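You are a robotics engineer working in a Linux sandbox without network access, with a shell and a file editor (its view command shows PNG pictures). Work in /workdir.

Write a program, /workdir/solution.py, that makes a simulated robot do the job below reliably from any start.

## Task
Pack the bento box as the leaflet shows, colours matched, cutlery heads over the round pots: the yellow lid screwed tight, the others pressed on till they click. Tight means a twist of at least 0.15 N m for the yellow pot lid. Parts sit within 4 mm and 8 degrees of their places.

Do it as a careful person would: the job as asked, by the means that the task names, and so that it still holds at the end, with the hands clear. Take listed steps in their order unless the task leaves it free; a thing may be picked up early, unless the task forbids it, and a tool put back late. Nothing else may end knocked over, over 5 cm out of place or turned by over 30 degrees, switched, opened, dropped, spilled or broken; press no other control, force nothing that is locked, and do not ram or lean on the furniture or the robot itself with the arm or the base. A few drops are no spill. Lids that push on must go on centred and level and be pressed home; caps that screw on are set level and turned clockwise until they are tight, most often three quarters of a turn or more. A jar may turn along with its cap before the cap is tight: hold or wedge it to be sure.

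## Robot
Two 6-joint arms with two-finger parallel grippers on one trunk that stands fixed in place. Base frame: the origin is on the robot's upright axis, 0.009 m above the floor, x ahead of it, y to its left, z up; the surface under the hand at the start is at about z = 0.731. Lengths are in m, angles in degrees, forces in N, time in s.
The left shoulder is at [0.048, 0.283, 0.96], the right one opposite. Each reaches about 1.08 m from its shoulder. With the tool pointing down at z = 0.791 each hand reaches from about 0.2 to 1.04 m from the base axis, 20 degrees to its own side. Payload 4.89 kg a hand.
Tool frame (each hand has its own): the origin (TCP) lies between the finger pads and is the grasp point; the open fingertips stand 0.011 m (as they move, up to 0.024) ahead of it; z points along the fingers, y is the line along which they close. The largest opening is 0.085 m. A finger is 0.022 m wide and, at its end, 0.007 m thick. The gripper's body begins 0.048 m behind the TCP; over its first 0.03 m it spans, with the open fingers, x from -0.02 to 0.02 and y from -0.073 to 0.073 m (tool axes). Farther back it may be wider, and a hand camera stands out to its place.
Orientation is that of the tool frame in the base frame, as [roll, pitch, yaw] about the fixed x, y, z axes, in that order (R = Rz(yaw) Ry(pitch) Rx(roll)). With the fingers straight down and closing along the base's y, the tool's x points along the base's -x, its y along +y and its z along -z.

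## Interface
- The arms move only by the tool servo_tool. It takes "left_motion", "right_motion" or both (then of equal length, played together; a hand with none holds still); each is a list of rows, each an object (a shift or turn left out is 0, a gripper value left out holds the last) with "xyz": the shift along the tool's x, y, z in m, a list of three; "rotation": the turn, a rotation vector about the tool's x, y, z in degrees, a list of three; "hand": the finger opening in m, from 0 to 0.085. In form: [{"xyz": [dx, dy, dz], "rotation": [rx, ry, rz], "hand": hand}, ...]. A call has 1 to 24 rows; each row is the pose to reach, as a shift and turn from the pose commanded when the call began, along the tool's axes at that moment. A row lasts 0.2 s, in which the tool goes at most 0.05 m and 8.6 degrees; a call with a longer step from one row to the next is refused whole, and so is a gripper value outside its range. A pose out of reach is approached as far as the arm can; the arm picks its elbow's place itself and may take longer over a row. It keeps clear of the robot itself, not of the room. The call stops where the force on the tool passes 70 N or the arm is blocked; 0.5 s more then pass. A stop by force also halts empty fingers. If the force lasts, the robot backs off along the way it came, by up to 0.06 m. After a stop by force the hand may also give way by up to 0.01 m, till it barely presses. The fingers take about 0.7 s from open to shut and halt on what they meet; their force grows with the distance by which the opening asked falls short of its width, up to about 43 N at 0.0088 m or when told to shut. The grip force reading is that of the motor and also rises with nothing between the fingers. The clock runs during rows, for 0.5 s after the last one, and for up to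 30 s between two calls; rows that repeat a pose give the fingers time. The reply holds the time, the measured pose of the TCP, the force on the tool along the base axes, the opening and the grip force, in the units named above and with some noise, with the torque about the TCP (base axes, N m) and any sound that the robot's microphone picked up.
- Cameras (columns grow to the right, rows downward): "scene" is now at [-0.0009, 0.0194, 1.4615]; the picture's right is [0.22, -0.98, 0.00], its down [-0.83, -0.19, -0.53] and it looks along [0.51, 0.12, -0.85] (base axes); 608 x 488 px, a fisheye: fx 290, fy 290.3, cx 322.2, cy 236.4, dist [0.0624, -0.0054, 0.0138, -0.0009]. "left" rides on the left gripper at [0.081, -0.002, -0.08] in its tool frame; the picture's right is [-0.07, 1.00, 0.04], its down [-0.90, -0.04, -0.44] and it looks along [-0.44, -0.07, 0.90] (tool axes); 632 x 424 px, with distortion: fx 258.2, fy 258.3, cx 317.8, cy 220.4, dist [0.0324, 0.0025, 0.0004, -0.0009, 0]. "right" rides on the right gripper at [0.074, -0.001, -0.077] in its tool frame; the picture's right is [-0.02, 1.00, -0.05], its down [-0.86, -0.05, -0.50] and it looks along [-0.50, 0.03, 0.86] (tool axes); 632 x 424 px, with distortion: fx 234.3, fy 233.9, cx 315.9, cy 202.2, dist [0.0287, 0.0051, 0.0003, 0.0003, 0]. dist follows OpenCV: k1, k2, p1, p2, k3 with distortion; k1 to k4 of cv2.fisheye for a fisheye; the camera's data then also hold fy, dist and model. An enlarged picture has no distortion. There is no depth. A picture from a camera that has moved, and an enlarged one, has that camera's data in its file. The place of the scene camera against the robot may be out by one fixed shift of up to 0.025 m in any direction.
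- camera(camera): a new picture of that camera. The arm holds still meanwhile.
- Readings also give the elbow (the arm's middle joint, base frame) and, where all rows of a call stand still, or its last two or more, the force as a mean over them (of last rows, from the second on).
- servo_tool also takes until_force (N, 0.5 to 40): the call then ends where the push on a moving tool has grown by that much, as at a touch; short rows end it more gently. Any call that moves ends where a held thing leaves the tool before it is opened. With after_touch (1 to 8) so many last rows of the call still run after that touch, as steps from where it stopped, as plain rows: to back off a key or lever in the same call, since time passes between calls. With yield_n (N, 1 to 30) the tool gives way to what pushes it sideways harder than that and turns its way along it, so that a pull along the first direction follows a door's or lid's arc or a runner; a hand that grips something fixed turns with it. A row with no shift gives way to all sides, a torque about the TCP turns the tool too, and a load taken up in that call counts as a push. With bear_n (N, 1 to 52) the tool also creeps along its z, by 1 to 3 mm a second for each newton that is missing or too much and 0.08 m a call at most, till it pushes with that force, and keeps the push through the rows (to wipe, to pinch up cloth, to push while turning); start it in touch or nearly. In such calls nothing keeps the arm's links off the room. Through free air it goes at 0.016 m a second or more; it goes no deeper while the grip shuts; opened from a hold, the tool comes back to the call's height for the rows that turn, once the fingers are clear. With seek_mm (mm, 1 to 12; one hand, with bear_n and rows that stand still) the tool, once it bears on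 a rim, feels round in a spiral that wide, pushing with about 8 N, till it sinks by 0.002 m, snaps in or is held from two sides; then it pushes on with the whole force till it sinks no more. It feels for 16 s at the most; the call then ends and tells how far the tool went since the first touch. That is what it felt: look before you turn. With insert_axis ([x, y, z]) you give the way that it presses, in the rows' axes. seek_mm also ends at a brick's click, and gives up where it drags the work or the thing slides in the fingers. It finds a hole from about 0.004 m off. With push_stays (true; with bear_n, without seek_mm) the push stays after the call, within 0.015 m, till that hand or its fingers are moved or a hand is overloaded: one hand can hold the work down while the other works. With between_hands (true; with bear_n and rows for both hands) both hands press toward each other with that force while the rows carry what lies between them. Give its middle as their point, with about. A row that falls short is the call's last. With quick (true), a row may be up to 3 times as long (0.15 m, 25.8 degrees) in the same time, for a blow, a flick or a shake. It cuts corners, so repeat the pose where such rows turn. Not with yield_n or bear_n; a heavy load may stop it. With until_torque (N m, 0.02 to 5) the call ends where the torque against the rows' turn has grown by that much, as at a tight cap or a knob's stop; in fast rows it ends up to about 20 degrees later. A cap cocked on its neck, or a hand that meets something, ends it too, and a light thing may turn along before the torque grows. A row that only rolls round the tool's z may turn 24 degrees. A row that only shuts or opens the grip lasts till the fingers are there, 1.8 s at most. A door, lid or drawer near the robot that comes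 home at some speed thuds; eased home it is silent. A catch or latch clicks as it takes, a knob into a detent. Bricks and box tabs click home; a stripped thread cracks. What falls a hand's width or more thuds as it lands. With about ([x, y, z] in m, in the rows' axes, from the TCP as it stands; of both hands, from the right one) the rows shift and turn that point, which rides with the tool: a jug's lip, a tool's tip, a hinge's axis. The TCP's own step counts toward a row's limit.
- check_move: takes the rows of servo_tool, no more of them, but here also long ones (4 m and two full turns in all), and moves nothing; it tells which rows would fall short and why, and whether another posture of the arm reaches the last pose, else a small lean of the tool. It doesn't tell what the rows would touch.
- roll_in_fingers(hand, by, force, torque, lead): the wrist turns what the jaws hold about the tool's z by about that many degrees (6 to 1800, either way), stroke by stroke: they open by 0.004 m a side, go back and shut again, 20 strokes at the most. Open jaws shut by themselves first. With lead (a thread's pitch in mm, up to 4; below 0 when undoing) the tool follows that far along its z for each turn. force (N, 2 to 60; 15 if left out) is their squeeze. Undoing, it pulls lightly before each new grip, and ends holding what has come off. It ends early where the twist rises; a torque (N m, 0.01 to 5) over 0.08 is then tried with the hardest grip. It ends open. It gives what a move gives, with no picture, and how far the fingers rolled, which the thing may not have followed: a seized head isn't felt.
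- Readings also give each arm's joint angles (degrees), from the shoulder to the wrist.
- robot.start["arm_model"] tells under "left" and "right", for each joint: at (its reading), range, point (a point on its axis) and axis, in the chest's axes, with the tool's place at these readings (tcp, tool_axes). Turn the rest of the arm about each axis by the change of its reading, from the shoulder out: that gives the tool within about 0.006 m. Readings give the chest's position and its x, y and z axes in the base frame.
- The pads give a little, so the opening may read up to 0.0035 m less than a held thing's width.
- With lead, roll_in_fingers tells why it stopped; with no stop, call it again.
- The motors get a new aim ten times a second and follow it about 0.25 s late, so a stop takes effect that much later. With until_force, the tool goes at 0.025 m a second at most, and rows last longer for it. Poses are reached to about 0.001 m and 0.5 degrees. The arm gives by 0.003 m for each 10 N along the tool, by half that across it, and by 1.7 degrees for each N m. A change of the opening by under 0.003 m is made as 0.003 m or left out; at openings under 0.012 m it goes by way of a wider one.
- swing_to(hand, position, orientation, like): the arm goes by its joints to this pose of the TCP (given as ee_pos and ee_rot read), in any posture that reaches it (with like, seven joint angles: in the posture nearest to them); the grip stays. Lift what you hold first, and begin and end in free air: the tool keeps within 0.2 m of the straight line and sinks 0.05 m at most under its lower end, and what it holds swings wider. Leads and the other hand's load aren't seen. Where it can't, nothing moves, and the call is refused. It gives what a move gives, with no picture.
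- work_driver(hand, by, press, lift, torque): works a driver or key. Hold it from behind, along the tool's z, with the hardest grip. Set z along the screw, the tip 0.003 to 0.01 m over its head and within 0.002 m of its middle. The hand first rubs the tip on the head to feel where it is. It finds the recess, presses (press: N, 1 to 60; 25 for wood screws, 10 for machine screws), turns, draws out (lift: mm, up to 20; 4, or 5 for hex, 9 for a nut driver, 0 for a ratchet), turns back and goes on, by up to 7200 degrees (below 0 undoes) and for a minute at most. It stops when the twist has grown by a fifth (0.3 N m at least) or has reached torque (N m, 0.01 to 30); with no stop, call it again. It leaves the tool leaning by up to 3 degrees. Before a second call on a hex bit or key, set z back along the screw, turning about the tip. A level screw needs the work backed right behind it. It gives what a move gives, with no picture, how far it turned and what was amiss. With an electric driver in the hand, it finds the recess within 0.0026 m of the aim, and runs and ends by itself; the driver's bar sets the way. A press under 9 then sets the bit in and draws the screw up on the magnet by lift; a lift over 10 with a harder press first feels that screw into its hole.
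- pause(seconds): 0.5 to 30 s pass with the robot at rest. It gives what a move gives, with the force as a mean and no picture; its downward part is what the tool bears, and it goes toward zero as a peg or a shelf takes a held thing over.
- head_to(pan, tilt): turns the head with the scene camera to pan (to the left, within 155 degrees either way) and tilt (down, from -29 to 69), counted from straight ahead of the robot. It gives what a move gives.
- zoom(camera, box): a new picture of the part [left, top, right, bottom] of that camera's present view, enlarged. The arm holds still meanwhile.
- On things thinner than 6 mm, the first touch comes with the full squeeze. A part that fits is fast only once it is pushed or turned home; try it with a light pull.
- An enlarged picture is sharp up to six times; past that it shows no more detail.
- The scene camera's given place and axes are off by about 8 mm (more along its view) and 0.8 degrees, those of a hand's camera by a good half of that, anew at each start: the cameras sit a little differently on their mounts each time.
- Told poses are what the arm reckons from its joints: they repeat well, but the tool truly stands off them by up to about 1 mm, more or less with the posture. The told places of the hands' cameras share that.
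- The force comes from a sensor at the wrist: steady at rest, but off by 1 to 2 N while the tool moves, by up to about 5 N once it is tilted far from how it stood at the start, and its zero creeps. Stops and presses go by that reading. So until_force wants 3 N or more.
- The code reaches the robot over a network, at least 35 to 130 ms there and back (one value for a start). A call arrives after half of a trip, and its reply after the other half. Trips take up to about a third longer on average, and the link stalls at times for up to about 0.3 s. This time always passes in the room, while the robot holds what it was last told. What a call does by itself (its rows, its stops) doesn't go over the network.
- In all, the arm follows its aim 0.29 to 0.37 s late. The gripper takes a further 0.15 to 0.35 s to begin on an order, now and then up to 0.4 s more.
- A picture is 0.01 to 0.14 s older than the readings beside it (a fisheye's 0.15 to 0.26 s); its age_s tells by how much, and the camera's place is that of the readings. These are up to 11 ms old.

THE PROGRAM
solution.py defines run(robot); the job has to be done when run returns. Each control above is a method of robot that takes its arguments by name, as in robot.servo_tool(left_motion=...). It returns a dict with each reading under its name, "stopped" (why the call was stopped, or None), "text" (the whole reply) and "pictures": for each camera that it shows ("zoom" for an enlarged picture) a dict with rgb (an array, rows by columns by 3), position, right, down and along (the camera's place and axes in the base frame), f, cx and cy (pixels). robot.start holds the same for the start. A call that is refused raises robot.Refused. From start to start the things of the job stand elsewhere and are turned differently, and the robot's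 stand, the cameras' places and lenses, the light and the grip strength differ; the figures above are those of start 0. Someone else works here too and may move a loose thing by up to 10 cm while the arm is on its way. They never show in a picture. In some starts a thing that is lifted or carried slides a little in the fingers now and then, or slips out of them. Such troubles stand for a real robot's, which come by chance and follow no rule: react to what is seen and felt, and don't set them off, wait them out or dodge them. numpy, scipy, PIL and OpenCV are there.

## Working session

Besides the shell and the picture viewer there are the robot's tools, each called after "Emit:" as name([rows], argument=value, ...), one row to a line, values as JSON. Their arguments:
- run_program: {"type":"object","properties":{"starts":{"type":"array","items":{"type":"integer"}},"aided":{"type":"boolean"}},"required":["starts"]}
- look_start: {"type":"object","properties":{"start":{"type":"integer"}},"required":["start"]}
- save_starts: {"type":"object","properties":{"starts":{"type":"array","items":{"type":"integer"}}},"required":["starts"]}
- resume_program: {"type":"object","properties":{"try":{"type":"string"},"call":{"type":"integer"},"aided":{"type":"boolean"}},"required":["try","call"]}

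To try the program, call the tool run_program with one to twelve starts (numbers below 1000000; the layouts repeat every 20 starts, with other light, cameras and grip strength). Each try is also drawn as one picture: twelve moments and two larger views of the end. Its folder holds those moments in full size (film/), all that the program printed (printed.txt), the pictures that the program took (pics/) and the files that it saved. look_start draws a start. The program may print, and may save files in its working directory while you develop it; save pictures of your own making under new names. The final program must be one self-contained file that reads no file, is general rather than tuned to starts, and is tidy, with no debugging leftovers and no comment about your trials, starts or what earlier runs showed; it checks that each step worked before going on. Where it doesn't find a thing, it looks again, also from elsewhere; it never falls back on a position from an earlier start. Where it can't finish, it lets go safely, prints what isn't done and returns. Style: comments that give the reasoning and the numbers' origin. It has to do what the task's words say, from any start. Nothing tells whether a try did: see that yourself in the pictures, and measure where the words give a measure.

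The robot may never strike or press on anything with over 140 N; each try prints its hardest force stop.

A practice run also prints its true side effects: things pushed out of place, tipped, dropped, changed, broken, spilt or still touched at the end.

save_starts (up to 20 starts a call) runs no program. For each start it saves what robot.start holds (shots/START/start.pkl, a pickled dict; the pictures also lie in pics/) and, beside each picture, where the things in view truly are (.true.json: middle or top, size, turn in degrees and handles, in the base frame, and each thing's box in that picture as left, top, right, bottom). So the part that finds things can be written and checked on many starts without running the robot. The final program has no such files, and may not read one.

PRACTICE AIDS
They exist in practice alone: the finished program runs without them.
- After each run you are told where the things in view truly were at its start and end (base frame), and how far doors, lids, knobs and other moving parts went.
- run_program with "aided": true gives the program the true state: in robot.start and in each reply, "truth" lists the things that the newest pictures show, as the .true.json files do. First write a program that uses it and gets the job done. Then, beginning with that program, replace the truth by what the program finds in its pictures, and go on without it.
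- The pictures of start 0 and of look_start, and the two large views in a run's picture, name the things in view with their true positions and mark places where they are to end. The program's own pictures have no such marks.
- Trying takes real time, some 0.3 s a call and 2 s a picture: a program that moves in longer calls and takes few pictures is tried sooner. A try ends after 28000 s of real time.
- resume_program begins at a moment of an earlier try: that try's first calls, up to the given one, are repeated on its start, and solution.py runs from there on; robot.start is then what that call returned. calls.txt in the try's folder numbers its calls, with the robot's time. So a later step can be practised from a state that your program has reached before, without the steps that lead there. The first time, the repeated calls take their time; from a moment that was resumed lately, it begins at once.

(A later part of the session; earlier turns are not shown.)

```bash
cd /workdir && cat src/a_shapes.py src/b_vision.py
```

```text
"""Pack the bento box in the leaflet's order.

All parts share one scale factor, so each is described once, in nominal millimetres.  The hand
cameras are calibrated on the box, which also gives that factor and the table's height.  A part
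is found by its colours, and its outline is then fitted to the picture's edges.  The fits leave
about 0.7 mm of play, so the held part and its place are both measured again, by the same camera,
just before it goes in.  Every step is checked by depth, sound or picture.
"""
import re
from itertools import product

import cv2
import numpy as np
from scipy.ndimage import gaussian_filter1d, label, minimum_filter, uniform_filter
from scipy.optimize import least_squares
from scipy.spatial.transform import Rotation

MM = 0.001
UP = np.array([0.0, 0.0, 1.0])


class Setback(Exception):
    """A step did not work out; it may be tried again."""


# ------------------------------------------------------------------------------------ poses

def pose_of(position=(0, 0, 0), yaw=0.0):
    """A level frame as a 4 x 4 matrix."""
    return twist(position, (0, 0, np.radians(yaw)))


def twist(shift, turn):
    pose = np.eye(4)
    pose[:3, :3] = cv2.Rodrigues(np.array(turn, float))[0]
    pose[:3, 3] = shift
    return pose


def raised(pose, height):
    return pose_of((0, 0, height)) @ pose


def apply(pose, points):
    return np.asarray(points) @ pose[:3, :3].T + pose[:3, 3]


def unit(vectors):
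    return vectors / (np.linalg.norm(vectors, axis=-1, keepdims=True) + 1e-12)


def wrap(angle, period=360.0):
    return (angle + period / 2) % period - period / 2


def yaw_of(pose):
    """Heading of a frame, taken from its y axis so that it also serves a downward tool."""
    return np.degrees(np.arctan2(-pose[0, 1], pose[1, 1]))


def tilt_of(pose):
    return np.degrees(np.arccos(np.clip(pose[2, 2], -1, 1)))


def turn_between(a, b):
    """Rotation vector from frame a to frame b, in a's axes and degrees."""
    return Rotation.from_matrix(a[:3, :3].T @ b[:3, :3]).as_rotvec(degrees=True)


def apart(a, b):
    """Level distance between two frames."""
    return np.linalg.norm(a[:2, 3] - b[:2, 3])


inverse = np.linalg.inv


# ---------------------------------------------------------------------------------- colours

def contrast(a, b):
    """Ratio of two channels; the offset keeps the grain of dark pixels down."""
    return (a - b) / (a + b + 0.06)


def tealness(r, g, b):
    return (g - r - abs(g - b)) / (g + r + 0.06)


def capped(value, knee):
    """Flatten a cue above the knee, so that a sheen on the part does not pass for its outline."""
    return np.minimum(value, knee + 0.1 * (value - knee))


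def whiteness(r, g, b):
    low, high = np.minimum(np.minimum(r, g), b), np.maximum(np.maximum(r, g), b)
    return low / (high + 0.06) + 0.3 * np.log(low + 0.06)


# An outline is where its cue falls, going outward.  Only the fall counts, so a camera's colour
# cast does not matter, and as the cues are ratios, shadows hardly do.
CUES = {
    'teal': lambda r, g, b: capped(tealness(r, g, b), 0.15),
    'dot': lambda r, g, b: -tealness(r, g, b),
    'blue': lambda r, g, b: capped(2 * contrast(b, g), 0.3),
    'green': lambda r, g, b: capped(contrast(g, np.maximum(r, b)), 0.25),
    'red': lambda r, g, b: capped(contrast(r, g), 0.45),
    'yellow': lambda r, g, b: contrast(np.minimum(r, g), b) + 0.2 * np.log(r + 0.06),
    'warm': lambda r, g, b: contrast(r, b) + contrast(r, g),
    'white': whiteness,
    'light': lambda r, g, b: np.log(r + g + b + 0.2),
    'print': lambda r, g, b: -np.log(r + g + b + 0.2),
}

# Windows that tell parts of like shape apart, wide enough for exposures from half to one and a
# half times the usual: range of hue (degrees), range of saturation, lowest value.
COLOURS = {
    'teal': (152, 202, 0.22, 1, 0.05),
    'blue': (190, 234, 0.18, 1, 0.2),
    'green': (88, 142, 0.3, 1, 0.12),
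    'red': (-16, 22, 0.45, 1, 0.18),
    'yellow': (35, 68, 0.45, 1, 0.3),
    'orange': (10, 54, 0.5, 1, 0.3),
    'brown': (10, 50, 0.38, 1, 0.1),
    'white': (0, 360, 0, 0.36, 0.28),
    'lettuce': (62, 125, 0.25, 1, 0.12),
    'mince': (-5, 52, 0.15, 1, 0.04),
    'salsa': (-18, 42, 0.35, 1, 0.15),
    'dressing': (20, 62, 0.25, 1, 0.25),
}


def has_colour(hsv, name):
    h_low, h_high, s_low, s_high, v_low = COLOURS[name]
    h, s, v = hsv[..., 0], hsv[..., 1], hsv[..., 2]
    return ((h - h_low) % 360 <= h_high - h_low) & (s >= s_low) & (s <= s_high) & (v >= v_low)


# ----------------------------------------------------------------------------------- shapes
# Nominal millimetres, measured in calibrated pictures of the parts.  A part's origin is the
# middle of its underside, x runs along its length and z up.

def rounded(a, b, radius, centre=(0, 0), spacing=4.0):
    """Points and outward normals round a rectangle of half sizes a, b with rounded corners."""
    points, normals = [], []
    corners = np.array([(1, 1), (-1, 1), (-1, -1), (1, -1)]) * (a - radius, b - radius)
    for k, corner in enumerate(corners):
        for t in fractions(radius * np.pi / 2, min(spacing, 3.0)):
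            normals.append((np.cos((k + t) * np.pi / 2), np.sin((k + t) * np.pi / 2)))
            points.append(corner + radius * np.array(normals[-1]))
        side = corners[(k + 1) % 4] - corner
        for t in fractions(np.linalg.norm(side), spacing):
            normals.append((np.cos((k + 1) * np.pi / 2), np.sin((k + 1) * np.pi / 2)))
            points.append(corner + t * side + radius * np.array(normals[-1]))
    return np.array(points) + centre, np.array(normals)


def fractions(length, spacing):
    """Even sample places along a stretch; short ones get six so that a part's ends count."""
    count = max(6, round(length / spacing)) if length > 3.5 else int(length > 1.5)
    return (np.arange(count) + 0.5) / max(count, 1)


def oval(a, b, centre, span=180):
    angles = np.radians(np.linspace(-span, span, 33)[1:])
    circle = np.c_[np.cos(angles), np.sin(angles)]
    return circle * (a, b) + centre, unit(circle * (b, a))


def polyline(corners, centre=(0, 0)):
    """Points and outward normals along corners that run anticlockwise."""
    corners = np.array(corners, float) + centre
    pairs = [(p + t * (q - p), unit(q - p)[::-1] * (1, -1))
             for p, q in zip(corners, corners[1:]) for t in fractions(np.linalg.norm(q - p), 5.0)]
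    return tuple(np.array(column) for column in zip(*pairs))


def hollow(outline):
    return outline[0], -outline[1]


def edge_rows(cue, points, face_a, face_b, out, fillet):
    """Edge samples: place, normals of the two faces that meet there, way out, fillet, cue."""
    count = len(points)
    vectors = [np.broadcast_to(v, (count, 3)) for v in (points, face_a, face_b, out)]
    return np.c_[np.hstack(vectors), np.full(count, fillet), np.full(count, list(CUES).index(cue))]


def rim(cue, outline, z, facing=1, fillet=0.0):
    """The edge between an upright wall and a top (facing 1) or an underside (-1)."""
    points, normals = (np.c_[v, np.zeros(len(v))] for v in outline)
    out = normals + facing * UP
    return edge_rows(cue, points + z * UP - fillet * out, normals, facing * UP, out, fillet)


def slab(cue, outline, bottom, top, fillet=0.0):
    return np.vstack([rim(cue, outline, top, 1, fillet), rim(cue, outline, bottom, -1, fillet)])


def marking(cue, outline, z):
    """A flat outline: a knife edge, which is seen from anywhere above."""
    points, normals = (np.c_[v, np.zeros(len(v))] for v in outline)
    return edge_rows(cue, points + z * UP, 0.01 * normals + UP, 0.01 * normals - UP, normals, 0)


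def uprights(cue, a, b, bottom, top, fillet):
    """The four upright edges of a block."""
    heights = np.outer(bottom + (top - bottom) * fractions(top - bottom, 4.0), UP)
    return np.vstack([edge_rows(cue, heights + (i * (a - fillet), j * (b - fillet), 0),
                                (i, 0, 0), (0, j, 0), (i, j, 0), fillet)
                      for i in (-1, 1) for j in (-1, 1)])


def patch(colour, xs, ys, z):
    """Places that have to show a colour."""
    return colour, np.array([(x, y, z) for x in xs for y in ys], float)


class Shape:
    """half: half length and half width; symmetry: the turn that changes nothing (0: any)."""

    def __init__(self, half, corner, height, symmetry, edges, patches):
        self.half, self.height, self.symmetry = np.array(half, float), height, symmetry
        self.corner, self.patches = corner, patches
        self.footprint = np.vstack([rounded(*half, corner)[0], np.array(
            [(1, 1), (-1, 1), (-1, -1), (1, -1)]) * (self.half - 0.3 * corner)])
        self.hull = np.vstack([np.c_[self.footprint, np.full(len(self.footprint), z)]
                               for z in (0, height)])
        self.rows = rows = np.vstack(edges)
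        self.points, self.face_a, self.face_b, self.out = np.split(rows[:, :12], 4, axis=1)
        self.fillet, self.cue = rows[:, 12], rows[:, 13].astype(int)
        self.along = unit(np.cross(self.face_a, self.face_b))
        self.side = np.c_[self.out[:, :2], -self.out[:, :2]].argmax(1)

    def without_foot(self):
        """The shape as it shows in the box, where seats and guides hide its lower edge."""
        return Shape(self.half, self.corner, self.height, self.symmetry,
                     [self.rows[self.out[:, 2] >= 0]], self.patches)

    def outline(self, eye, every=slice(None)):
        """Edge places, their outward directions, and which of them are contours from the eye."""
        view = unit(np.asarray(eye)[..., None, :] - self.points[every])
        a, b = (view * self.face_a[every]).sum(-1), (view * self.face_b[every]).sum(-1)
        across = np.cross(self.along[every], view)
        end_on = (across ** 2).sum(-1) < 0.2 ** 2
        across = unit(across * (across * self.out[every]).sum(-1, keepdims=True))
        return self.points[every] + self.fillet[every, None] * across, across, (a * b < 0) & ~end_on


BOX_HALF, BOX_HEIGHT, FLOOR = (113.5, 86.5), 70.5, 4.0
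SEATS = {'green': (-59, 43), 'brown': (-59, -43), 'red': (59, 43), 'yellow': (59, -43)}
LANES = {'fork': 14, 'spoon': -14}      # across the rest, with the heads toward +x
REST_TOP = 7.3
TINES = [(25, -6), (38, -11), (48, -11), (75, -10.3), (75, -8.3), (48, -7.2), (48, -5.0),
         (75, -4.1), (75, -2.1), (48, -1.1)]
FORK_HEAD = TINES + [(x, -y) for x, y in TINES[::-1]]


def box_shape(with_dots):
    edges = [slab('teal', rounded(*BOX_HALF, 14.5), 0, BOX_HEIGHT)]
    if with_dots:
        edges += [marking('dot', oval(11, 11, seat), FLOOR + 0.3) for seat in SEATS.values()]
    return Shape(BOX_HALF, 14.5, BOX_HEIGHT, 360 if with_dots else 180, edges,
                 [patch('teal', (-105, 105), (-78, -40, 40, 78), BOX_HEIGHT - 3)])


def container_shape(food, a, b, corner):
    """A white cup with walls 2 mm thick that narrows by 1.5 mm a side toward its foot."""
    edges = [rim('white', rounded(a, b, corner), 38),
             rim('white', hollow(rounded(a - 2, b - 2, corner - 2)), 38),
             rim('white', rounded(a - 1.5, b - 1.5, corner - 1.5), 0, -1)]
    return Shape((a, b), corner, 38, 0 if a == b else 180, edges,
                 [patch(food, np.linspace(-a / 2, a / 2, 5), (-b / 3, 0, b / 3), 34)])


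def lid_shape(colour, cue, a, b, corner):
    return Shape((a, b), corner, 11, 0 if a == b else 180,
                 [rim(cue, rounded(a, b, corner), 11, 1, 0.5),
                  rim(cue, rounded(a, b, corner), 0, -1)],
                 [patch(colour, np.linspace(-a, a, 5) * 0.6, (-0.6 * b, 0, 0.6 * b), 11)])


def cutlery_shape(head, head_z):
    return Shape((75, 12.5), 2, 9, 360,
                 [slab('warm', polyline([(23, 6), (-74.7, 6), (-74.7, -6), (23, -6)]), 0, 9, 2),
                  marking('warm', head, head_z)],
                 [patch('orange', range(-65, 20, 12), (0,), 7),
                  patch('orange', (40, 45), (-6, 0, 6), head_z)])


def ice_pack_shape(edges):
    return Shape((81.5, 7.1), 2.5, 44, 180, edges, [patch('blue', range(-70, 71, 20), (0,), 42)])


def rib_tops():
    """The ice pack has a pair of ribs on each side: the dividers' inner slots."""
    return [marking('light', (np.array([(x + 1.2 * out, side * y) for y in range(8, 12)]),
                              np.tile((out, 0), (4, 1))), 42.4)
            for x, out, side in product((-4.4, 4.4), (-1, 1), (-1, 1))]


def divider_shape():
    sides = [polyline([(47, 2), (-47, 2)]), polyline([(-47, -2), (47, -2)])]
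    ends = np.array([(i * 50.5, y) for i in (-1, 1) for y in np.linspace(-0.8, 0.8, 8)])
    return Shape((50.5, 2), 0.5, 44, 180,
                 [rim('white', side, 44, 1, 0.5) for side in sides]
                 + [slab('white', (ends, np.sign(ends) * (1, 0)), 0, 44, 4),
                    uprights('white', 50.5, 2, 4, 40, 0.5)],
                 [patch('white', range(-40, 41, 20), (0,), z) for z in (42, 34)])


EMPTY_BOX, BOX, RIBS = box_shape(True), box_shape(False), ice_pack_shape(rib_tops())
SHAPES = {
    'ice pack': ice_pack_shape([slab('blue', rounded(81.5, 7.1, 2.5), 0, 44, 2.5),
                                uprights('blue', 81.5, 7.1, 3, 41, 2.5)]),
    'divider': divider_shape(),
    'lettuce tub': container_shape('lettuce', 37.6, 23.9, 12),
    'mince tub': container_shape('mince', 37.6, 23.9, 12),
    'salsa pot': container_shape('salsa', 22.7, 22.7, 22.7),
    'dressing pot': container_shape('dressing', 18.8, 18.8, 18.8),
    'green lid': lid_shape('green', 'green', 41.5, 27.5, 15.6),
    'brown lid': lid_shape('brown', 'warm', 41.5, 27.5, 15.6),
    'red lid': lid_shape('red', 'red', 26.5, 26.5, 26.5),
    'yellow lid': lid_shape('yellow', 'yellow', 22.5, 22.5, 22.5),
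    'cutlery rest': Shape((108, 27), 1.5, 14, 360,
                          [slab('white', rounded(108, 27, 1.5), 0, REST_TOP, 1.5),
                           marking('print', oval(24, 12.5, (51, LANES['spoon'])), REST_TOP),
                           marking('print', polyline(FORK_HEAD, (0, LANES['fork'])), REST_TOP)]
                          + [marking('print', polyline(side, (0, y)), REST_TOP)
                             for y in LANES.values()
                             for side in ([(0, 6), (-55, 6)], [(-55, -6), (0, -6)])],
                          [patch('white', (-98, -88, 88, 98), (-17, 0, 17), REST_TOP)]),
    'spoon': cutlery_shape(oval(24, 12.5, (51, 0), 145), 6.7),
    'fork': cutlery_shape(polyline(FORK_HEAD), 2.5),
    'box lid': Shape((117.5, 90.5), 18.3, 11, 180,
                     [slab('teal', rounded(117.4, 90.4, 18.4), 0, 10),
                      rim('white', rounded(50, 8, 2), 34.3, 1, 2.5)],
                     [patch('teal', (-95, -70, 70, 95), (-70, 0, 70), 10),
                      patch('white', range(-40, 41, 20), (0,), 34)]),
}


# ---------------------------------------------------------------------------------- pictures

def tip_reach(opening):
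    """How far the fingertips stand ahead of the TCP: they swing on links 57.5 mm long, from
    11 mm when open to 24 mm when shut."""
    return np.sqrt(0.0575 ** 2 - (opening / 2 - 0.0055) ** 2) - 0.033


def gripper_blocks(opening):
    """The gripper as blocks (x, y and z ranges in the tool frame): pads, their backs, the
    knuckles 38 mm above the tips, the links, the palm and the camera."""
    inner, tip = opening / 2, tip_reach(opening)
    finger = [((-0.011, 0.011), (inner, inner + 0.007), (tip - 0.038, tip)),
              ((-0.008, 0.008), (inner, inner + 0.014), (tip - 0.038, tip - 0.006)),
              ((-0.015, 0.015), (inner + 0.001, inner + 0.036), (tip - 0.06, tip - 0.038)),
              ((-0.02, 0.02), (min(inner, 0.01), 0.073), (-0.08, tip - 0.06))]
    mirrored = [(x, (-y[1], -y[0]), z) for x, y, z in finger]
    return finger + mirrored + [((-0.02, 0.02), (-0.04, 0.04), (-0.08, -0.048)),
                                ((-0.06, 0.105), (-0.04, 0.04), (-0.12, -0.072))]


def sample(image, pixels):
    flat = np.ascontiguousarray(pixels, np.float32).reshape(-1, pixels.shape[-2], 2)
    parts = [cv2.remap(image, flat[k:k + 30000], None, cv2.INTER_LINEAR)
             for k in range(0, len(flat), 30000)]      # remap takes under 2 ** 15 rows
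    return np.concatenate(parts).reshape(pixels.shape[:-1] + image.shape[2:])


class Picture:
    """An enlarged, and so undistorted, picture.  camera.error corrects the told camera pose."""

    def __init__(self, data, camera):
        self.rgb = data['rgb'].astype(np.float32) / 255
        # A bright camera clips the ice pack's blue; it is restored from the other two channels.
        r, g, b = np.moveaxis(self.rgb, -1, 0)
        b[:] = np.where(b > 0.94, np.maximum(b, g + 0.7 * (g - r)), b)
        self.smooth = cv2.GaussianBlur(self.rgb, (0, 0), 1.0)
        self.f, self.centre = data['f'], np.array([data['cx'], data['cy']])
        self.told, self.camera = told_pose(data), camera
        self.clear = np.zeros(self.rgb.shape[:2], np.uint8)
        self.clear[3:-3, 3:-3] = 1

    @property
    def pose(self):
        return self.told @ self.camera.error

    def pixels(self, points):
        """Where points given in the camera's frame are seen."""
        return self.f * points[..., :2] / np.maximum(points[..., 2:], 0.004) + self.centre

    def project(self, points):
        return self.pixels(apply(inverse(self.pose), points))

    def shows(self, pixels):
        return sample(self.clear, pixels) > 0

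    def hide(self, points):
        """Leave out of all fits what lies behind the hull of these points."""
        hull = cv2.convexHull(np.clip(self.project(points), -20000, 20000).astype(np.int32))
        cv2.fillConvexPoly(self.clear, hull, 0)

    def coloured(self, pixels, colour):
        rgb = sample(self.smooth, pixels)
        hsv = cv2.cvtColor(rgb.reshape(-1, 1, 3), cv2.COLOR_RGB2HSV).reshape(rgb.shape)
        return has_colour(hsv, colour)


def told_pose(data):
    pose = pose_of(data['position'])
    pose[:3, :3] = Rotation.from_matrix(
        np.c_[data['right'], data['down'], data['along']]).as_matrix()
    return pose


def cue_values(rgb, cues):
    """Each edge sample's own cue; the samples run along the first axis."""
    values = np.zeros(rgb.shape[:-1], np.float32)
    for index, cue in enumerate(CUES.values()):
        if (cues == index).any():
            values[cues == index] = cue(*np.moveaxis(rgb[cues == index], -1, 0))
    return values


# ------------------------------------------------------------------------------- edge fitting

def find_edges(picture, pixels, normals, cues, reach):
    """Along each normal, the offset in pixels of the edge where the cue falls, or NaN."""
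    steps = np.arange(-np.ceil(reach) - 3, np.ceil(reach) + 3.1, 0.5)
    line = pixels[:, None] + steps[:, None] * normals[:, None]
    aside = (normals[:, ::-1] * (1.2, -1.2))[:, None]
    profile = sum(sample(picture.rgb, line + k * aside) for k in (-1, 0, 1)) / 3
    profile = gaussian_filter1d(profile, 1.0, axis=1)
    value, clear = cue_values(profile, cues), picture.shows(line)
    fall = ((value[:, :-6] - value[:, 6:]) * (clear[:, :-6] & clear[:, 6:]))[:, 3:-3]
    best = (np.sqrt(np.maximum(fall, 0)) * (1 - 0.4 * abs(steps[6:-6]) / reach)).argmax(1)
    rows = np.arange(len(pixels))
    # The cue is not linear in the colours, so the edge's exact place is the middle of the
    # colour change itself.
    change = np.diff(profile[rows[:, None], best[:, None] + np.arange(1, 12)], axis=1)
    weight = np.maximum((change * change.sum(1, keepdims=True)).sum(2), 0) ** 2 + 1e-20
    offset = steps[best + 6] + (weight * np.arange(-2.25, 2.5, 0.5)).sum(1) / weight.sum(1)
    return np.where(fall[rows, best] > 0.05, offset, np.nan)


class Matches:
    """A shape's contour points paired with the edges found near them in one picture."""

    def __init__(self, shape, picture, to_camera, reach):
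        points, across, contour = shape.outline(inverse(to_camera)[:3, 3])
        pixels = picture.pixels(apply(to_camera, points))
        seen = contour & picture.shows(pixels)
        self.picture, self.expected = picture, shape.side[seen]
        points, pixels = points[seen], pixels[seen]
        along = picture.pixels(apply(to_camera, points + shape.along[seen])) - pixels
        outward = picture.pixels(apply(to_camera, points + across[seen])) - pixels
        normals = unit(along[:, ::-1] * (1, -1))
        per_mm = (normals * outward).sum(1)
        normals, per_mm = normals * np.sign(per_mm)[:, None], abs(per_mm)
        offset = np.zeros(0)
        if seen.any():
            offset = find_edges(picture, pixels, normals, shape.cue[seen],
                                max(2.0, reach * np.median(per_mm)))
        found = np.isfinite(offset)
        self.sides, self.points = self.expected[found], points[found]
        self.normals, self.per_mm = normals[found], per_mm[found]
        self.edges = pixels[found] + offset[found, None] * self.normals

    def misses(self, to_camera):
        """Distances to the edges in mm (a pixel counts as 0.6 mm at the most)."""
        pixels = self.picture.pixels(apply(to_camera, self.points))
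        return ((pixels - self.edges) * self.normals).sum(1) / np.maximum(self.per_mm, 1.7)


def fit_edges(shape, pictures, to_camera, spread, reach):
    """Fit the numbers x in to_camera(x, picture), each known beforehand to within its spread.

    The search narrows from reach (mm) down to 1 mm.  Returns x and the support: the share of the
    contour in view that then lies on an edge, with a short end worth as much as a long side.
    """
    # The last unknown is a swelling of the whole outline, as blur and bloom cause it.
    spread = np.append(spread, 0.15)
    x = np.zeros(len(spread))

    def misses(x):
        *numbers, swelling = x * spread
        return swelling + np.concatenate([m.misses(to_camera(np.array(numbers), m.picture))
                                          for m in matches])

    for width in [reach] + [w for w in (8.0, 5.0, 3.0, 1.8) if w < reach] + [1.0, 1.0]:
        matches = [Matches(shape, p, to_camera((x * spread)[:-1], p), width) for p in pictures]
        for _ in range(5):
            miss = misses(x)
            if len(miss) < 8:
                return (x * spread)[:-1], 0.0
            slope = np.array([misses(x + 1e-3 * e) - miss for e in np.eye(len(x))]).T / 1e-3
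            weight = 1 / (1 + (miss / (0.35 * width)) ** 2) ** 2
            # Neighbouring edge points err alike: a picture counts as 40 points good to 0.15 mm.
            weight *= min(1, 40 * len(pictures) / len(miss)) / (0.15 * width) ** 2
            x -= np.linalg.solve((slope.T * weight) @ slope + np.eye(len(x)),
                                 (slope.T * weight) @ miss + x)
    hits = np.concatenate([m.sides for m in matches])[abs(misses(x)) < 0.45]
    expected = np.bincount(np.concatenate([m.expected for m in matches]))
    worth = np.minimum(expected, max(8, expected.sum() / 7))
    return (x * spread)[:-1], (worth[hits] / expected[hits]).sum() / worth.sum()


def sized(pose, scale):
    """The map from a shape's nominal millimetres to metres."""
    return pose @ np.diag([scale * MM] * 3 + [1])


def fit_pose(shape, scale, pictures, pose, shift, turn, reach=5.0, pivot=None):
    """Refine a pose that is known to within shift (mm) and turn (degrees) in a pivot's axes."""
    pivot = pose if pivot is None else pivot
    from_pivot = inverse(pivot) @ pose
    views = {picture: inverse(picture.pose) @ pivot for picture in pictures}
    model = sized(from_pivot, scale)
    x, support = fit_edges(shape, pictures, lambda x, p: views[p] @ twist(x[:3], x[3:]) @ model,
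                           np.r_[np.multiply(shift, MM), np.radians(turn)], reach)
    return pivot @ twist(x[:3], x[3:]) @ from_pivot, support


def fit_standing(shape, scale, pictures, pose, reach=5.0, rise=0.3):
    """Refine the pose of a thing that stands level at a known height."""
    return fit_pose(shape, scale, pictures, pose, (8, 8, rise),
                    (0, 0, 8 if shape.symmetry else 0), reach)


def colour_match(shape, scale, picture, pose):
    """The share of the shape's worst patch that shows its colour."""
    shares = []
    for colour, points in shape.patches:
        pixels = picture.project(apply(sized(pose, scale), points))
        seen = picture.shows(pixels)
        shares.append((picture.coloured(pixels, colour) & seen).sum()
                      / max(seen.sum(), 0.5 * len(points)))
    return min(shares)


def contour_match(shape, scale, picture, poses, gap, samples):
    """For each pose, how clearly the cue falls from gap mm inside the contour to gap outside."""
    every = np.linspace(0, len(shape.points) - 1, samples).astype(int)
    to_camera = inverse(picture.pose) @ sized(poses, scale)
    points, across, contour = shape.outline(inverse(to_camera)[:, :3, 3], every)
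    values, seen = [], contour
    for shift in (-min(gap, 0.6 * shape.half[1]), gap):
        pixels = picture.pixels((points + shift * across) @ to_camera[:, :3, :3].transpose(0, 2, 1)
                                + to_camera[:, None, :3, 3])
        seen = seen & picture.shows(pixels)
        values.append(cue_values(sample(picture.smooth, pixels).swapaxes(0, 1), shape.cue[every]).T)
    fall = np.clip((values[0] - values[1]) / 0.25, 0, 1) * seen
    return fall.sum(1) / np.maximum(seen.sum(1), 0.7 * contour.sum(1) + 1)


def coloured_poses(shape, scale, picture, region, z, step):
    """Those of a grid of standing poses at which most of each patch shows its colour."""
    pad = int(np.linalg.norm(shape.half) * scale / step) + 1
    grid = np.meshgrid(*(np.arange(low - pad * step * MM, high + pad * step * MM, step * MM)
                         for low, high in region), indexing='ij')
    places = np.dstack([*grid, np.full(grid[0].shape, z)])
    maps = []
    for colour, points in shape.patches:
        pixels = picture.project(places + points[0, 2] * scale * MM * UP)
        seen, coloured = picture.shows(pixels), picture.coloured(pixels, colour)
        if colour in ('white', 'orange'):       # the table may share these tints, but is darker
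            light = sample(picture.smooth, pixels).max(2)
            coloured &= light > 1.2 * minimum_filter(light, 2 * int(shape.half[1] / step) + 5)
        maps.append(np.array([coloured & seen, seen], np.uint8))
    places = places[pad:-pad, pad:-pad]
    rows, columns = places.shape[:2]
    turns = max(1, round(np.radians(shape.symmetry) * shape.half[0] / (1.3 * step)))
    poses = []
    for turn in (pose_of(yaw=k * shape.symmetry / turns) for k in range(turns)):
        chosen = np.ones((rows, columns), bool)
        for (_, points), marks in zip(shape.patches, maps):
            cells = np.rint(apply(turn, points)[:, :2] * scale / step).astype(int) + pad
            hits, views = sum(marks[:, i:i + rows, j:j + columns] for i, j in cells)
            chosen &= (hits > 0.7 * views) & (views > 0.45 * len(cells))
        poses.append(np.tile(turn, (chosen.sum(), 1, 1)))
        poses[-1][:, :3, 3] = places[chosen]
    return np.concatenate(poses)


def search(shape, scale, picture, region, z, step=4.0, rise=0.3, count=4):
    """Where a shape stands at height z within region (x and y ranges), as (quality, pose), best
    first.  A grid of poses is thinned by colour, then by contour, and the best are fitted."""
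    step = min(step, 1.2 * shape.half[1])       # or a divider would fall between the grid's lines
    poses = coloured_poses(shape, scale, picture, region, z, step)
    if not len(poses):
        return []
    for samples in (18, 70):
        scores = np.concatenate([
            contour_match(shape, scale, picture, poses[k:k + 2000], 0.7 * step, samples)
            for k in range(0, len(poses), 2000)])
        best = np.argsort(-scores)[:2000]
        poses, scores = poses[best], scores[best]
    found = []
    while len(found) < count and scores.max() > 0.15:
        guess = poses[scores.argmax()]
        near = np.linalg.norm(poses[:, :2, 3] - guess[:2, 3], axis=1) < 4 * step * MM
        if shape.symmetry == 360:
            near &= poses[:, :2, 0] @ guess[:2, 0] > 0
        scores[near] = 0
        pose, support = fit_standing(shape, scale, [picture], guess, 1.3 * step, rise)
        found.append((support * colour_match(shape, scale, picture, pose), pose))
    return sorted(found, key=lambda entry: -entry[0])
```

```bash
cd /workdir && cat src/c_hands.py src/d_scene.py
```

```text
# --------------------------------------------------------------------------- cameras and hands

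DOWNWARD = np.diag([-1.0, 1.0, -1.0, 1.0])     # the tool at yaw 0: its camera on the robot's side
WRIST_RANGE = 168.0     # the last joint turns 175 degrees either way
CREEP = 2 * MM          # per row: at 10 mm/s a touch stops the arm before the force builds up
LANDING = np.array([0.8 * MM] * 3 + [0.45] * 3)    # it moves in steps of 1 mm and 0.5 degrees
TOUCH = 4.0             # N; the reading is off by up to 2 N while the tool moves


def tool_pose(position, yaw):
    return pose_of(position, yaw) @ DOWNWARD


class Camera:
    def __init__(self, robot, name):
        self.robot, self.name = robot, name
        self.lens = robot.start['pictures'][name]
        self.error = np.eye(4)

    def enlarge(self, told, points):
        """A picture of the part of the view that holds the points; with None, of all of it."""
        lens = self.lens
        size = np.array(lens['rgb'].shape[1::-1])
        low, high = np.zeros(2), size
        if points is not None:
            rays = apply(inverse(told @ self.error), points)
            rays = np.clip(rays / np.maximum(rays[:, 2:], 0.01), (-2, -2, 1), (2, 2, 1))
            matrix = np.array([[lens['f'], 0, lens['cx']],
                               [0, lens.get('fy', lens['f']), lens['cy']], [0, 0, 1]], float)
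            model = cv2.fisheye if lens.get('model') == 'fisheye' else cv2
            pixels = model.projectPoints(rays[None], np.zeros(3), np.zeros(3), matrix,
                                         np.array(lens.get('dist', [0] * 4), float))[0]
            low = np.clip(pixels.reshape(-1, 2).min(0), 0, size - 60)
            high = np.clip(pixels.reshape(-1, 2).max(0), low + 60, size)
        reply = self.robot.zoom(camera=self.name, box=[int(v) for v in (*low, *high)])
        return Picture(reply['pictures']['zoom'], self)


class Hand:
    """One arm.  pose is the measured pose of its tool, aim the commanded one."""

    def __init__(self, robot, side):
        self.robot, self.side, self.sign = robot, side, 1 if side == 'left' else -1
        self.camera = Camera(robot, side)
        self.shoulder = np.array(robot.start['arm_model'][side]['point'][0][:2])
        self.clicks, self.holding, self.aim = 0, None, np.eye(4)
        self.read(robot.start)
        self.aim = self.pose
        self.mount = inverse(self.pose) @ told_pose(self.camera.lens)

    def read(self, reply):
        self.pose = pose_of(reply[f'{self.side}_ee_pos'])
        self.pose[:3, :3] = Rotation.from_euler('xyz', reply[f'{self.side}_ee_rot'],
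                                                degrees=True).as_matrix()
        self.force = np.array(reply[f'{self.side}_wrist_force'])
        self.torque = np.array(reply[f'{self.side}_wrist_torque'])
        self.opening = reply[f'{self.side}_gripper_width']
        self.stopped = reply['stopped']
        self.clicks += bool(re.search('heard:.*(click|snap)', reply['text']))
        # The arm lands anywhere within LANDING of its aim.  Chasing that would double the error,
        # so only a larger miss is taken in full as a change of the aim.
        miss = np.r_[apply(inverse(self.aim), self.position), turn_between(self.aim, self.pose)]
        miss *= np.where(abs(miss) > LANDING, 1, 0.2)
        self.aim = self.aim @ twist(miss[:3], np.radians(miss[3:]))

    @property
    def position(self):
        return self.pose[:3, 3]

    def heading(self, position):
        """The yaw at which the wrist joint is in its middle; the hand hangs 0.134 m inward of
        the arm's plane."""
        x, y = position[:2] - self.shoulder
        return np.degrees(np.arctan2(y, x) + self.sign * np.arcsin(min(1, 0.134 / np.hypot(x, y))))

    def wrist(self, pose):
        return wrap(yaw_of(pose) - self.heading(pose[:3, 3]))

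    def reaches(self, position):
        """With the tool down the arm spans 0.25 to 0.92 m from its shoulder's upright axis."""
        return 0.255 < np.linalg.norm(position[:2] - self.shoulder) < 0.88

    def send(self, rows, **options):
        self.read(self.robot.servo_tool(**{f'{self.side}_motion': rows}, **options))
        if self.holding and 'left the tool' in (self.stopped or ''):
            raise Setback(f'the {self.holding} slipped in the fingers')

    def follow(self, poses, opening=None, **options):
        """Play poses as rows.  Returns whether the arm got through without a stop."""
        for first in range(0, len(poses), 24):
            rows = [{'xyz': apply(inverse(self.aim), pose[:3, 3]).tolist(),
                     'rotation': turn_between(self.aim, pose).tolist()}
                    for pose in poses[first:first + 24]]
            self.aim = poses[first + len(rows) - 1]
            if opening is not None:
                rows[0]['hand'] = float(np.clip(opening, 0, 0.085))
            self.send(rows, **options)
            if self.stopped:
                return False
        return True

    def line(self, start, end, step):
        """Poses from start to end, turning the way that the wrist joint allows."""
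        yaws = [self.heading(pose[:3, 3]) + self.wrist(pose) for pose in (start, end)]
        leans = [turn_between(tool_pose((0, 0, 0), yaw), pose)
                 for yaw, pose in zip(yaws, (start, end))]
        turn = abs(yaws[1] - yaws[0]) + np.linalg.norm(leans[1] - leans[0])
        shift = end[:3, 3] - start[:3, 3]
        # 7 degrees a row keep the 24 rows of a call under half a turn.
        count = int(np.ceil(max(1, np.linalg.norm(shift) / step, turn / 7)))
        return [tool_pose(start[:3, 3] + t * shift, yaws[0] + t * (yaws[1] - yaws[0]))
                @ twist((0, 0, 0), np.radians(leans[0] + t * (leans[1] - leans[0])))
                for t in np.arange(1, count + 1) / count]

    def move(self, *waypoints, step=0.035, opening=None):
        """Through free air; the last pose is repeated so that the arm is at rest afterwards."""
        poses = [pose for start, end in zip((self.aim, *waypoints), waypoints)
                 for pose in self.line(start, end, step)]
        while not self.follow(poses + poses[-1:], opening):
            # A thing that both fingertips merely leant on also counts as held, and as lost.
            if 'left the tool' not in self.stopped:
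                raise Setback(f'the {self.side} hand was stopped on its way')
            poses = poses[np.argmin([np.linalg.norm(pose - self.aim) for pose in poses]):]

    def feel(self, goal, force=TOUCH, step=CREEP):
        """Creep toward the goal.  Returns whether something was met."""
        return not self.follow(self.line(self.aim, goal, step), until_force=force)

    def rise(self, by, step=0.015):
        self.move(raised(self.aim, by), step=step)

    def travel(self, goal, height, opening=None):
        """Up to the height, across, and down to the goal."""
        over = [raised(pose, max(0, height - pose[2, 3])) for pose in (self.aim, goal)]
        self.move(*over, goal, opening=opening)

    def fingers(self, opening):
        self.send([{'hand': float(np.clip(opening, 0, 0.085))}] * 2)

    def bear(self, force, rows=8, **options):
        self.send([{'xyz': [0, 0, 0]}] * rows, bear_n=force, **options)

    def screw(self, angle, force, torque):
        """Turn clockwise while bearing down.  Returns whether the twist grew by the torque."""
        self.bear(force, 4)
        self.send([{'rotation': [0, 0, turn]} for turn in range(6, angle + 1, 6)],
                  bear_n=force, until_torque=torque)
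        return 'torque' in (self.stopped or '')

    def relax(self):
        """Take the load off the arm, which gives by 0.3 mm a newton along the tool and by half
        that across it."""
        load = self.pose[:3, :3].T @ self.force
        if np.linalg.norm(load) > 3:
            self.send([{'xyz': (load * (0.15, 0.15, 0.3) * MM * t).tolist()} for t in (0.5, 1, 1)])

    def lift_off(self):
        self.relax()
        self.rise(0.015)

    def look(self, points=None, margin=0.3 * MM, cover=None):
        """A picture with the fingers masked, and cover, the hull of what they hold.  margin allows
        for the camera's unknown place."""
        picture = self.camera.enlarge(self.pose @ self.mount, points)
        for block in gripper_blocks(self.opening)[:-1]:
            x, y, z = np.add(block, (-margin, margin))
            picture.hide(apply(self.pose, [(i, j, k) for i in x for j in y for k in z]))
        if cover is not None:
            picture.hide(apply(self.pose, cover))
        return picture


# ------------------------------------------------------------------------------ the work place

NOMINAL_TABLE = 0.735       # about where the task puts the table; measured before any grasp
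WORK_AREA = ((0.22, 0.95), (-0.72, 0.66))
FOUND = 0.5                 # a search's quality from which a part counts as found
LIKELY = 0.4                # ... and from which it is worth a close look
LEAN = twist((0, 0, 0), (0, np.radians(30), 0))     # of the leaflet, about its foot line
DOTS = Shape(BOX_HALF, 14.5, BOX_HEIGHT, 360,
             [marking('dot', oval(11, 11, seat), FLOOR + 0.3) for seat in SEATS.values()],
             [patch('teal', (-78, -40, 40, 78), (-43, 0, 43), FLOOR)]
             + [patch(colour, *np.add.outer(SEATS[colour], (-3, 3)), FLOOR)
                for colour in ('green', 'red')])


def around(pose, distance):
    return [(middle - distance, middle + distance) for middle in pose[:2, 3]]


class Workplace:
    """What is known of the table: its height, the scale, the box and the loose parts."""

    def __init__(self, robot):
        self.robot = robot
        self.hands = [Hand(robot, 'left'), Hand(robot, 'right')]
        self.head = Camera(robot, 'scene')
        self.table, self.scale, self.box = NOMINAL_TABLE, 1.0, None
        self.loose = []         # (name, pose) of the parts that lie on the table
        self.disproved = []     # ... and of those that a close look did not bear out
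        self.leaflet, self.leaflet_half = pose_of((2, 0, 0)), 0.0     # out of the way until seen

    @property
    def mm(self):
        """One nominal millimetre in metres."""
        return self.scale * MM

    @property
    def clear_height(self):
        """TCP height at which the shut fingertips pass 20 mm over the box, the tallest part."""
        return self.table + BOX_HEIGHT * self.mm + 0.045

    def hull(self, shape, pose, margin=0.0):
        grown = shape.hull + margin * np.sign(shape.hull) * (1, 1, 0)
        return apply(sized(pose, self.scale), grown)

    def park(self, hand):
        """Out of the other arm's way and of the head camera's view."""
        goal = tool_pose((0.45, 0.42 * hand.sign, 1.05), 0)
        if np.linalg.norm(hand.position - goal[:3, 3]) > 0.02:
            hand.travel(goal, self.clear_height + 0.03)

    def make_room_for(self, hand):
        for other in self.hands:
            if other is not hand:
                self.park(other)

    def head_pictures(self):
        """The work area in overlapping enlargements of about a pixel to the millimetre."""
        for hand in self.hands:
            self.park(hand)
        xs, (y_low, y_high) = WORK_AREA
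        return [self.head.enlarge(told_pose(self.head.lens),
                                  [(x, middle + y, self.table) for x in xs for y in (-0.3, 0.3)])
                for middle in np.linspace(y_low + 0.3, y_high - 0.3, 3)]

    def teal_spots(self, pictures):
        """Middles of the large teal areas (the box and its lid), those without a handle first."""
        (x_low, x_high), (y_low, y_high) = WORK_AREA
        grid = np.mgrid[x_low:x_high:0.005, y_low:y_high:0.005]
        places = np.dstack([*grid, np.full(grid[0].shape, self.table + 0.035)])
        teal, white = (sum(p.coloured(p.project(places), colour) for p in pictures) > 0
                       for colour in ('teal', 'white'))
        share = cv2.GaussianBlur(teal - 3.0 * white, (0, 0), 8)
        spots = []
        while len(spots) < 3 and share.max() > 0.3:
            spots.append(places.reshape(-1, 3)[share.argmax()])
            share[np.linalg.norm(places - spots[-1], axis=2) < 0.16] = 0
        return spots

    def spot_dots(self, hand, middle, yaw, height, aside):
        """Look into the empty box from a given side.  Returns the picture and the box's pose and
        scale that explain its dots, or None."""
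        over = pose_of((*middle[:2], self.table + height), yaw)
        hand.travel(over @ pose_of((0.01, aside, 0)) @ DOWNWARD, self.clear_height, opening=0.085)
        picture = hand.look(apply(pose_of((*middle[:2], self.table + 0.06), yaw),
                                  [(x, y, 0) for x in (-0.12, 0.13) for y in (-0.13, 0.13)]), 7 * MM)
        found = [(quality, pose, scale) for scale in (0.94, 1.0, 1.06)
                 for quality, pose in search(DOTS, scale, picture, around(over, 0.12), self.table,
                                             step=6.0, rise=15.0, count=1)]
        quality, pose, scale = max(found, key=lambda entry: entry[0], default=(0, None, None))
        return (picture, pose, scale) if quality > FOUND else None

    def calibrate(self, hand, middle):
        """Find how the hand's camera really sits, with the box's pose and the scale.

        Turning the wrist shows the camera's offset from the tool's axis, shifting it gives the
        scale, and a touch on the box's floor gives the offset along the axis.
        """
        self.make_room_for(hand)
        views = []
        for yaw, height, aside in ((0, 0.24, 0), (0, 0.2, 0.08), (0, 0.2, -0.08),
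                                   (-100, 0.19, 0), (0, 0.14, 0), (100, 0.19, 0)):
            if yaw > 0:     # the last view then shows that the box has stood still meanwhile
                floor = self.touch_floor(hand, views[-1][1])
            view = self.spot_dots(hand, middle, yaw, height, aside)
            if view is None and not views:
                raise Setback('the box is not where it seemed to be')
            if view:
                views.append(view)
                middle = view[1][:3, 3]
        pictures = [view[0] for view in views]
        guess = pose_of((*middle[:2], self.table), yaw_of(views[-1][1]))
        dots = np.array([(*seat, FLOOR) for seat in SEATS.values()])
        seen = np.array([p.project(apply(sized(pose, scale), dots)) for p, pose, scale in views])
        # The camera's error (5 mm and half a degree), the box's pose, the scale.
        spread = np.array([0.005] * 3 + [0.01] * 3 + [0.03, 0.03, 0.02, 0.1, 0.1])

        def to_camera(x, picture):
            return (inverse(picture.told @ twist(x[:3], x[3:6]))
                    @ sized(guess @ twist(x[6:9], (0, 0, x[9])), 1 + x[10]))

        def misses(x):
            pixels = [p.pixels(apply(to_camera(x, p), dots)) for p in pictures]
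            return np.r_[(pixels - seen).ravel(), x / spread]

        rough = least_squares(misses, np.zeros(11), x_scale=spread)
        fine, support = fit_edges(EMPTY_BOX, pictures, lambda x, p: to_camera(rough.x + x, p),
                                  spread, 3.0)
        if len(views) < 5 or abs(rough.fun).max() > 5 or support < 0.6:
            raise Setback('the views of the box do not agree')
        x = rough.x + fine
        box, scale = guess @ twist(x[6:9], (0, 0, x[9])), 1 + x[10]
        rise = floor - FLOOR * scale * MM - box[2, 3]
        along_tool = inverse(hand.mount) @ pose_of((0, 0, -rise)) @ hand.mount
        hand.camera.error = along_tool @ twist(x[:3], x[3:6])
        self.box, self.scale = raised(box, rise), scale
        self.table = self.box[2, 3]
        return scale

    def touch_floor(self, hand, box):
        """The height of the box's floor, felt where the seats leave the most of it free.  Of two
        touches the lower counts, in case one should meet a seat's ring."""
        heights = []
        for aside in (0.008, 0.02):
            above = tool_pose((*apply(box, (aside, 0, 0))[:2], self.clear_height + 0.02),
                              wrap(yaw_of(box) + 90, 180))
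            hand.move(above, opening=0.02)
            met = hand.feel(raised(above, -0.08), step=5 * MM)
            if met or hand.feel(raised(above, -0.14), 3.0, 1.5 * MM):
                heights.append(hand.position[2] - tip_reach(0.02))
            hand.move(above)
        if not heights or abs(min(heights) - box[2, 3]) > 0.035:
            raise Setback("the box's floor was not felt")
        return min(heights)

    def box_guesses(self):
        """Where the box may be: where it was, where the head sees teal, or anywhere ahead."""
        if self.box is not None:
            yield self.box[:3, 3]
        for count in (1, 2, 3):
            yield from self.teal_spots(self.head_pictures())[:count]
        yield from (np.array((x, y, 0)) for x in (0.5, 0.66) for y in (0, 0.2, -0.2))

    def set_up(self):
        scales = []
        for hand in self.hands:
            for middle in self.box_guesses():
                try:
                    scales.append(self.calibrate(hand, middle))
                    break
                except Setback as setback:
                    print(f'{setback}; looking again')
            else:
                raise Setback('the empty box was not found')
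        self.scale = np.mean(scales)
        pictures = self.head_pictures()
        self.calibrate_head()
        self.spot_leaflet()
        self.survey(pictures, SHAPES)

    def calibrate_head(self):
        """The head camera's shift follows from where it sees the box."""
        told = told_pose(self.head.lens)
        picture = self.head.enlarge(told, self.hull(BOX, self.box, 60))
        for quality, seen in search(BOX, self.scale, picture, around(self.box, 0.07), self.table,
                                    step=8.0, rise=15.0)[:1]:
            if quality > FOUND:
                self.head.error = inverse(told) @ pose_of(self.box[:3, 3] - seen[:3, 3]) @ told

    def spot_leaflet(self):
        """The hands have to keep off the leaflet, the largest white area behind the box.
        Notes the middle of its foot line and its half width."""
        picture = self.head.enlarge(told_pose(self.head.lens),
                                    [(x, y, self.table) for x in (0.6, 1.15) for y in (-0.55, 0.55)])
        grid = np.mgrid[0.6:1.15:0.003, -0.55:0.55:0.003]
        places = np.dstack([*grid, np.full(grid[0].shape, self.table)])
        paleness = sample(picture.smooth, picture.project(places)).min(2)
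        white = paleness > 0.7 * np.percentile(paleness, 92)
        areas = label(uniform_filter(1.0 * white, 5) > 0.5)[0]      # across its ruled lines
        white = areas == 1 + np.bincount(areas.ravel(), minlength=2)[1:].argmax()
        front = places[white & (white.cumsum(0) == 1)]
        if not 0.35 < 0.003 * len(front) < 0.8:
            return      # unseen, it is still felt: the hands go down on guard
        # Parts may hide stretches of the foot: the line with the most points on it is taken.
        foot = max((pose_of(point, yaw) for point in front[::5] for yaw in range(-25, 26)),
                   key=lambda line: (abs(apply(inverse(line), front)[:, 0]) < 0.003).sum())
        eye, behind = (apply(inverse(foot @ LEAN), v) for v in (picture.pose[:3, 3], places[white]))
        across = eye[1] + (behind[:, 1] - eye[1]) * eye[0] / (eye[0] - behind[:, 0])
        low, high = np.percentile(across, (10, 90))
        self.leaflet = foot @ pose_of((0, (low + high) / 2, 0))
        self.leaflet_half = (high - low) / 2 / 0.8

    def leaflet_gap(self, points):
        """How far the points keep off the leaflet's stand, less what the head may be out by."""
        x, y, _ = apply(inverse(self.leaflet @ LEAN), points).T
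        return np.maximum(-x, abs(y) - self.leaflet_half).min() - 0.005

    def spot_box(self, pictures):
        """Find the box anew after it has been moved."""
        found = [entry for picture in pictures for entry in search(
            BOX, self.scale, picture, around(self.box, 0.14), self.table, step=6.0)]
        quality, pose = max(found, key=lambda entry: entry[0], default=(0, None))
        if quality > FOUND:
            self.note_box(pose)
        return quality > FOUND

    def note_box(self, pose):
        """Its outline is the same both ways round; the way that the dots showed is kept."""
        self.box = pose_of((*pose[:2, 3], self.table),
                           yaw_of(self.box) + wrap(yaw_of(pose) - yaw_of(self.box), 180))

    def stand_height(self, name):
        """The dividers stand 5.5 mm up, in the slots of their rack."""
        return self.table + (5.5 * self.mm if name == 'divider' else 0)

    def survey(self, pictures, names):
        """Note where the named parts are seen; each place goes to the shape that fits it best."""
        found = sorted(((quality, name, pose) for name in names for picture in pictures
                        for quality, pose in search(SHAPES[name], self.scale, picture, WORK_AREA,
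                                                    self.stand_height(name), rise=8.0)
                        if quality > LIKELY), key=lambda entry: -entry[0])
        self.loose = []
        for _, name, pose in found:
            barred = self.loose + [entry for entry in self.disproved if entry[0] == name]
            if (sum(other == name for other, _ in self.loose) < (2 if name == 'divider' else 1)
                    and all(apart(pose, place) > 0.022 for _, place in barred)):
                self.loose.append((name, raised(pose, self.stand_height(name) - pose[2, 3])))
```

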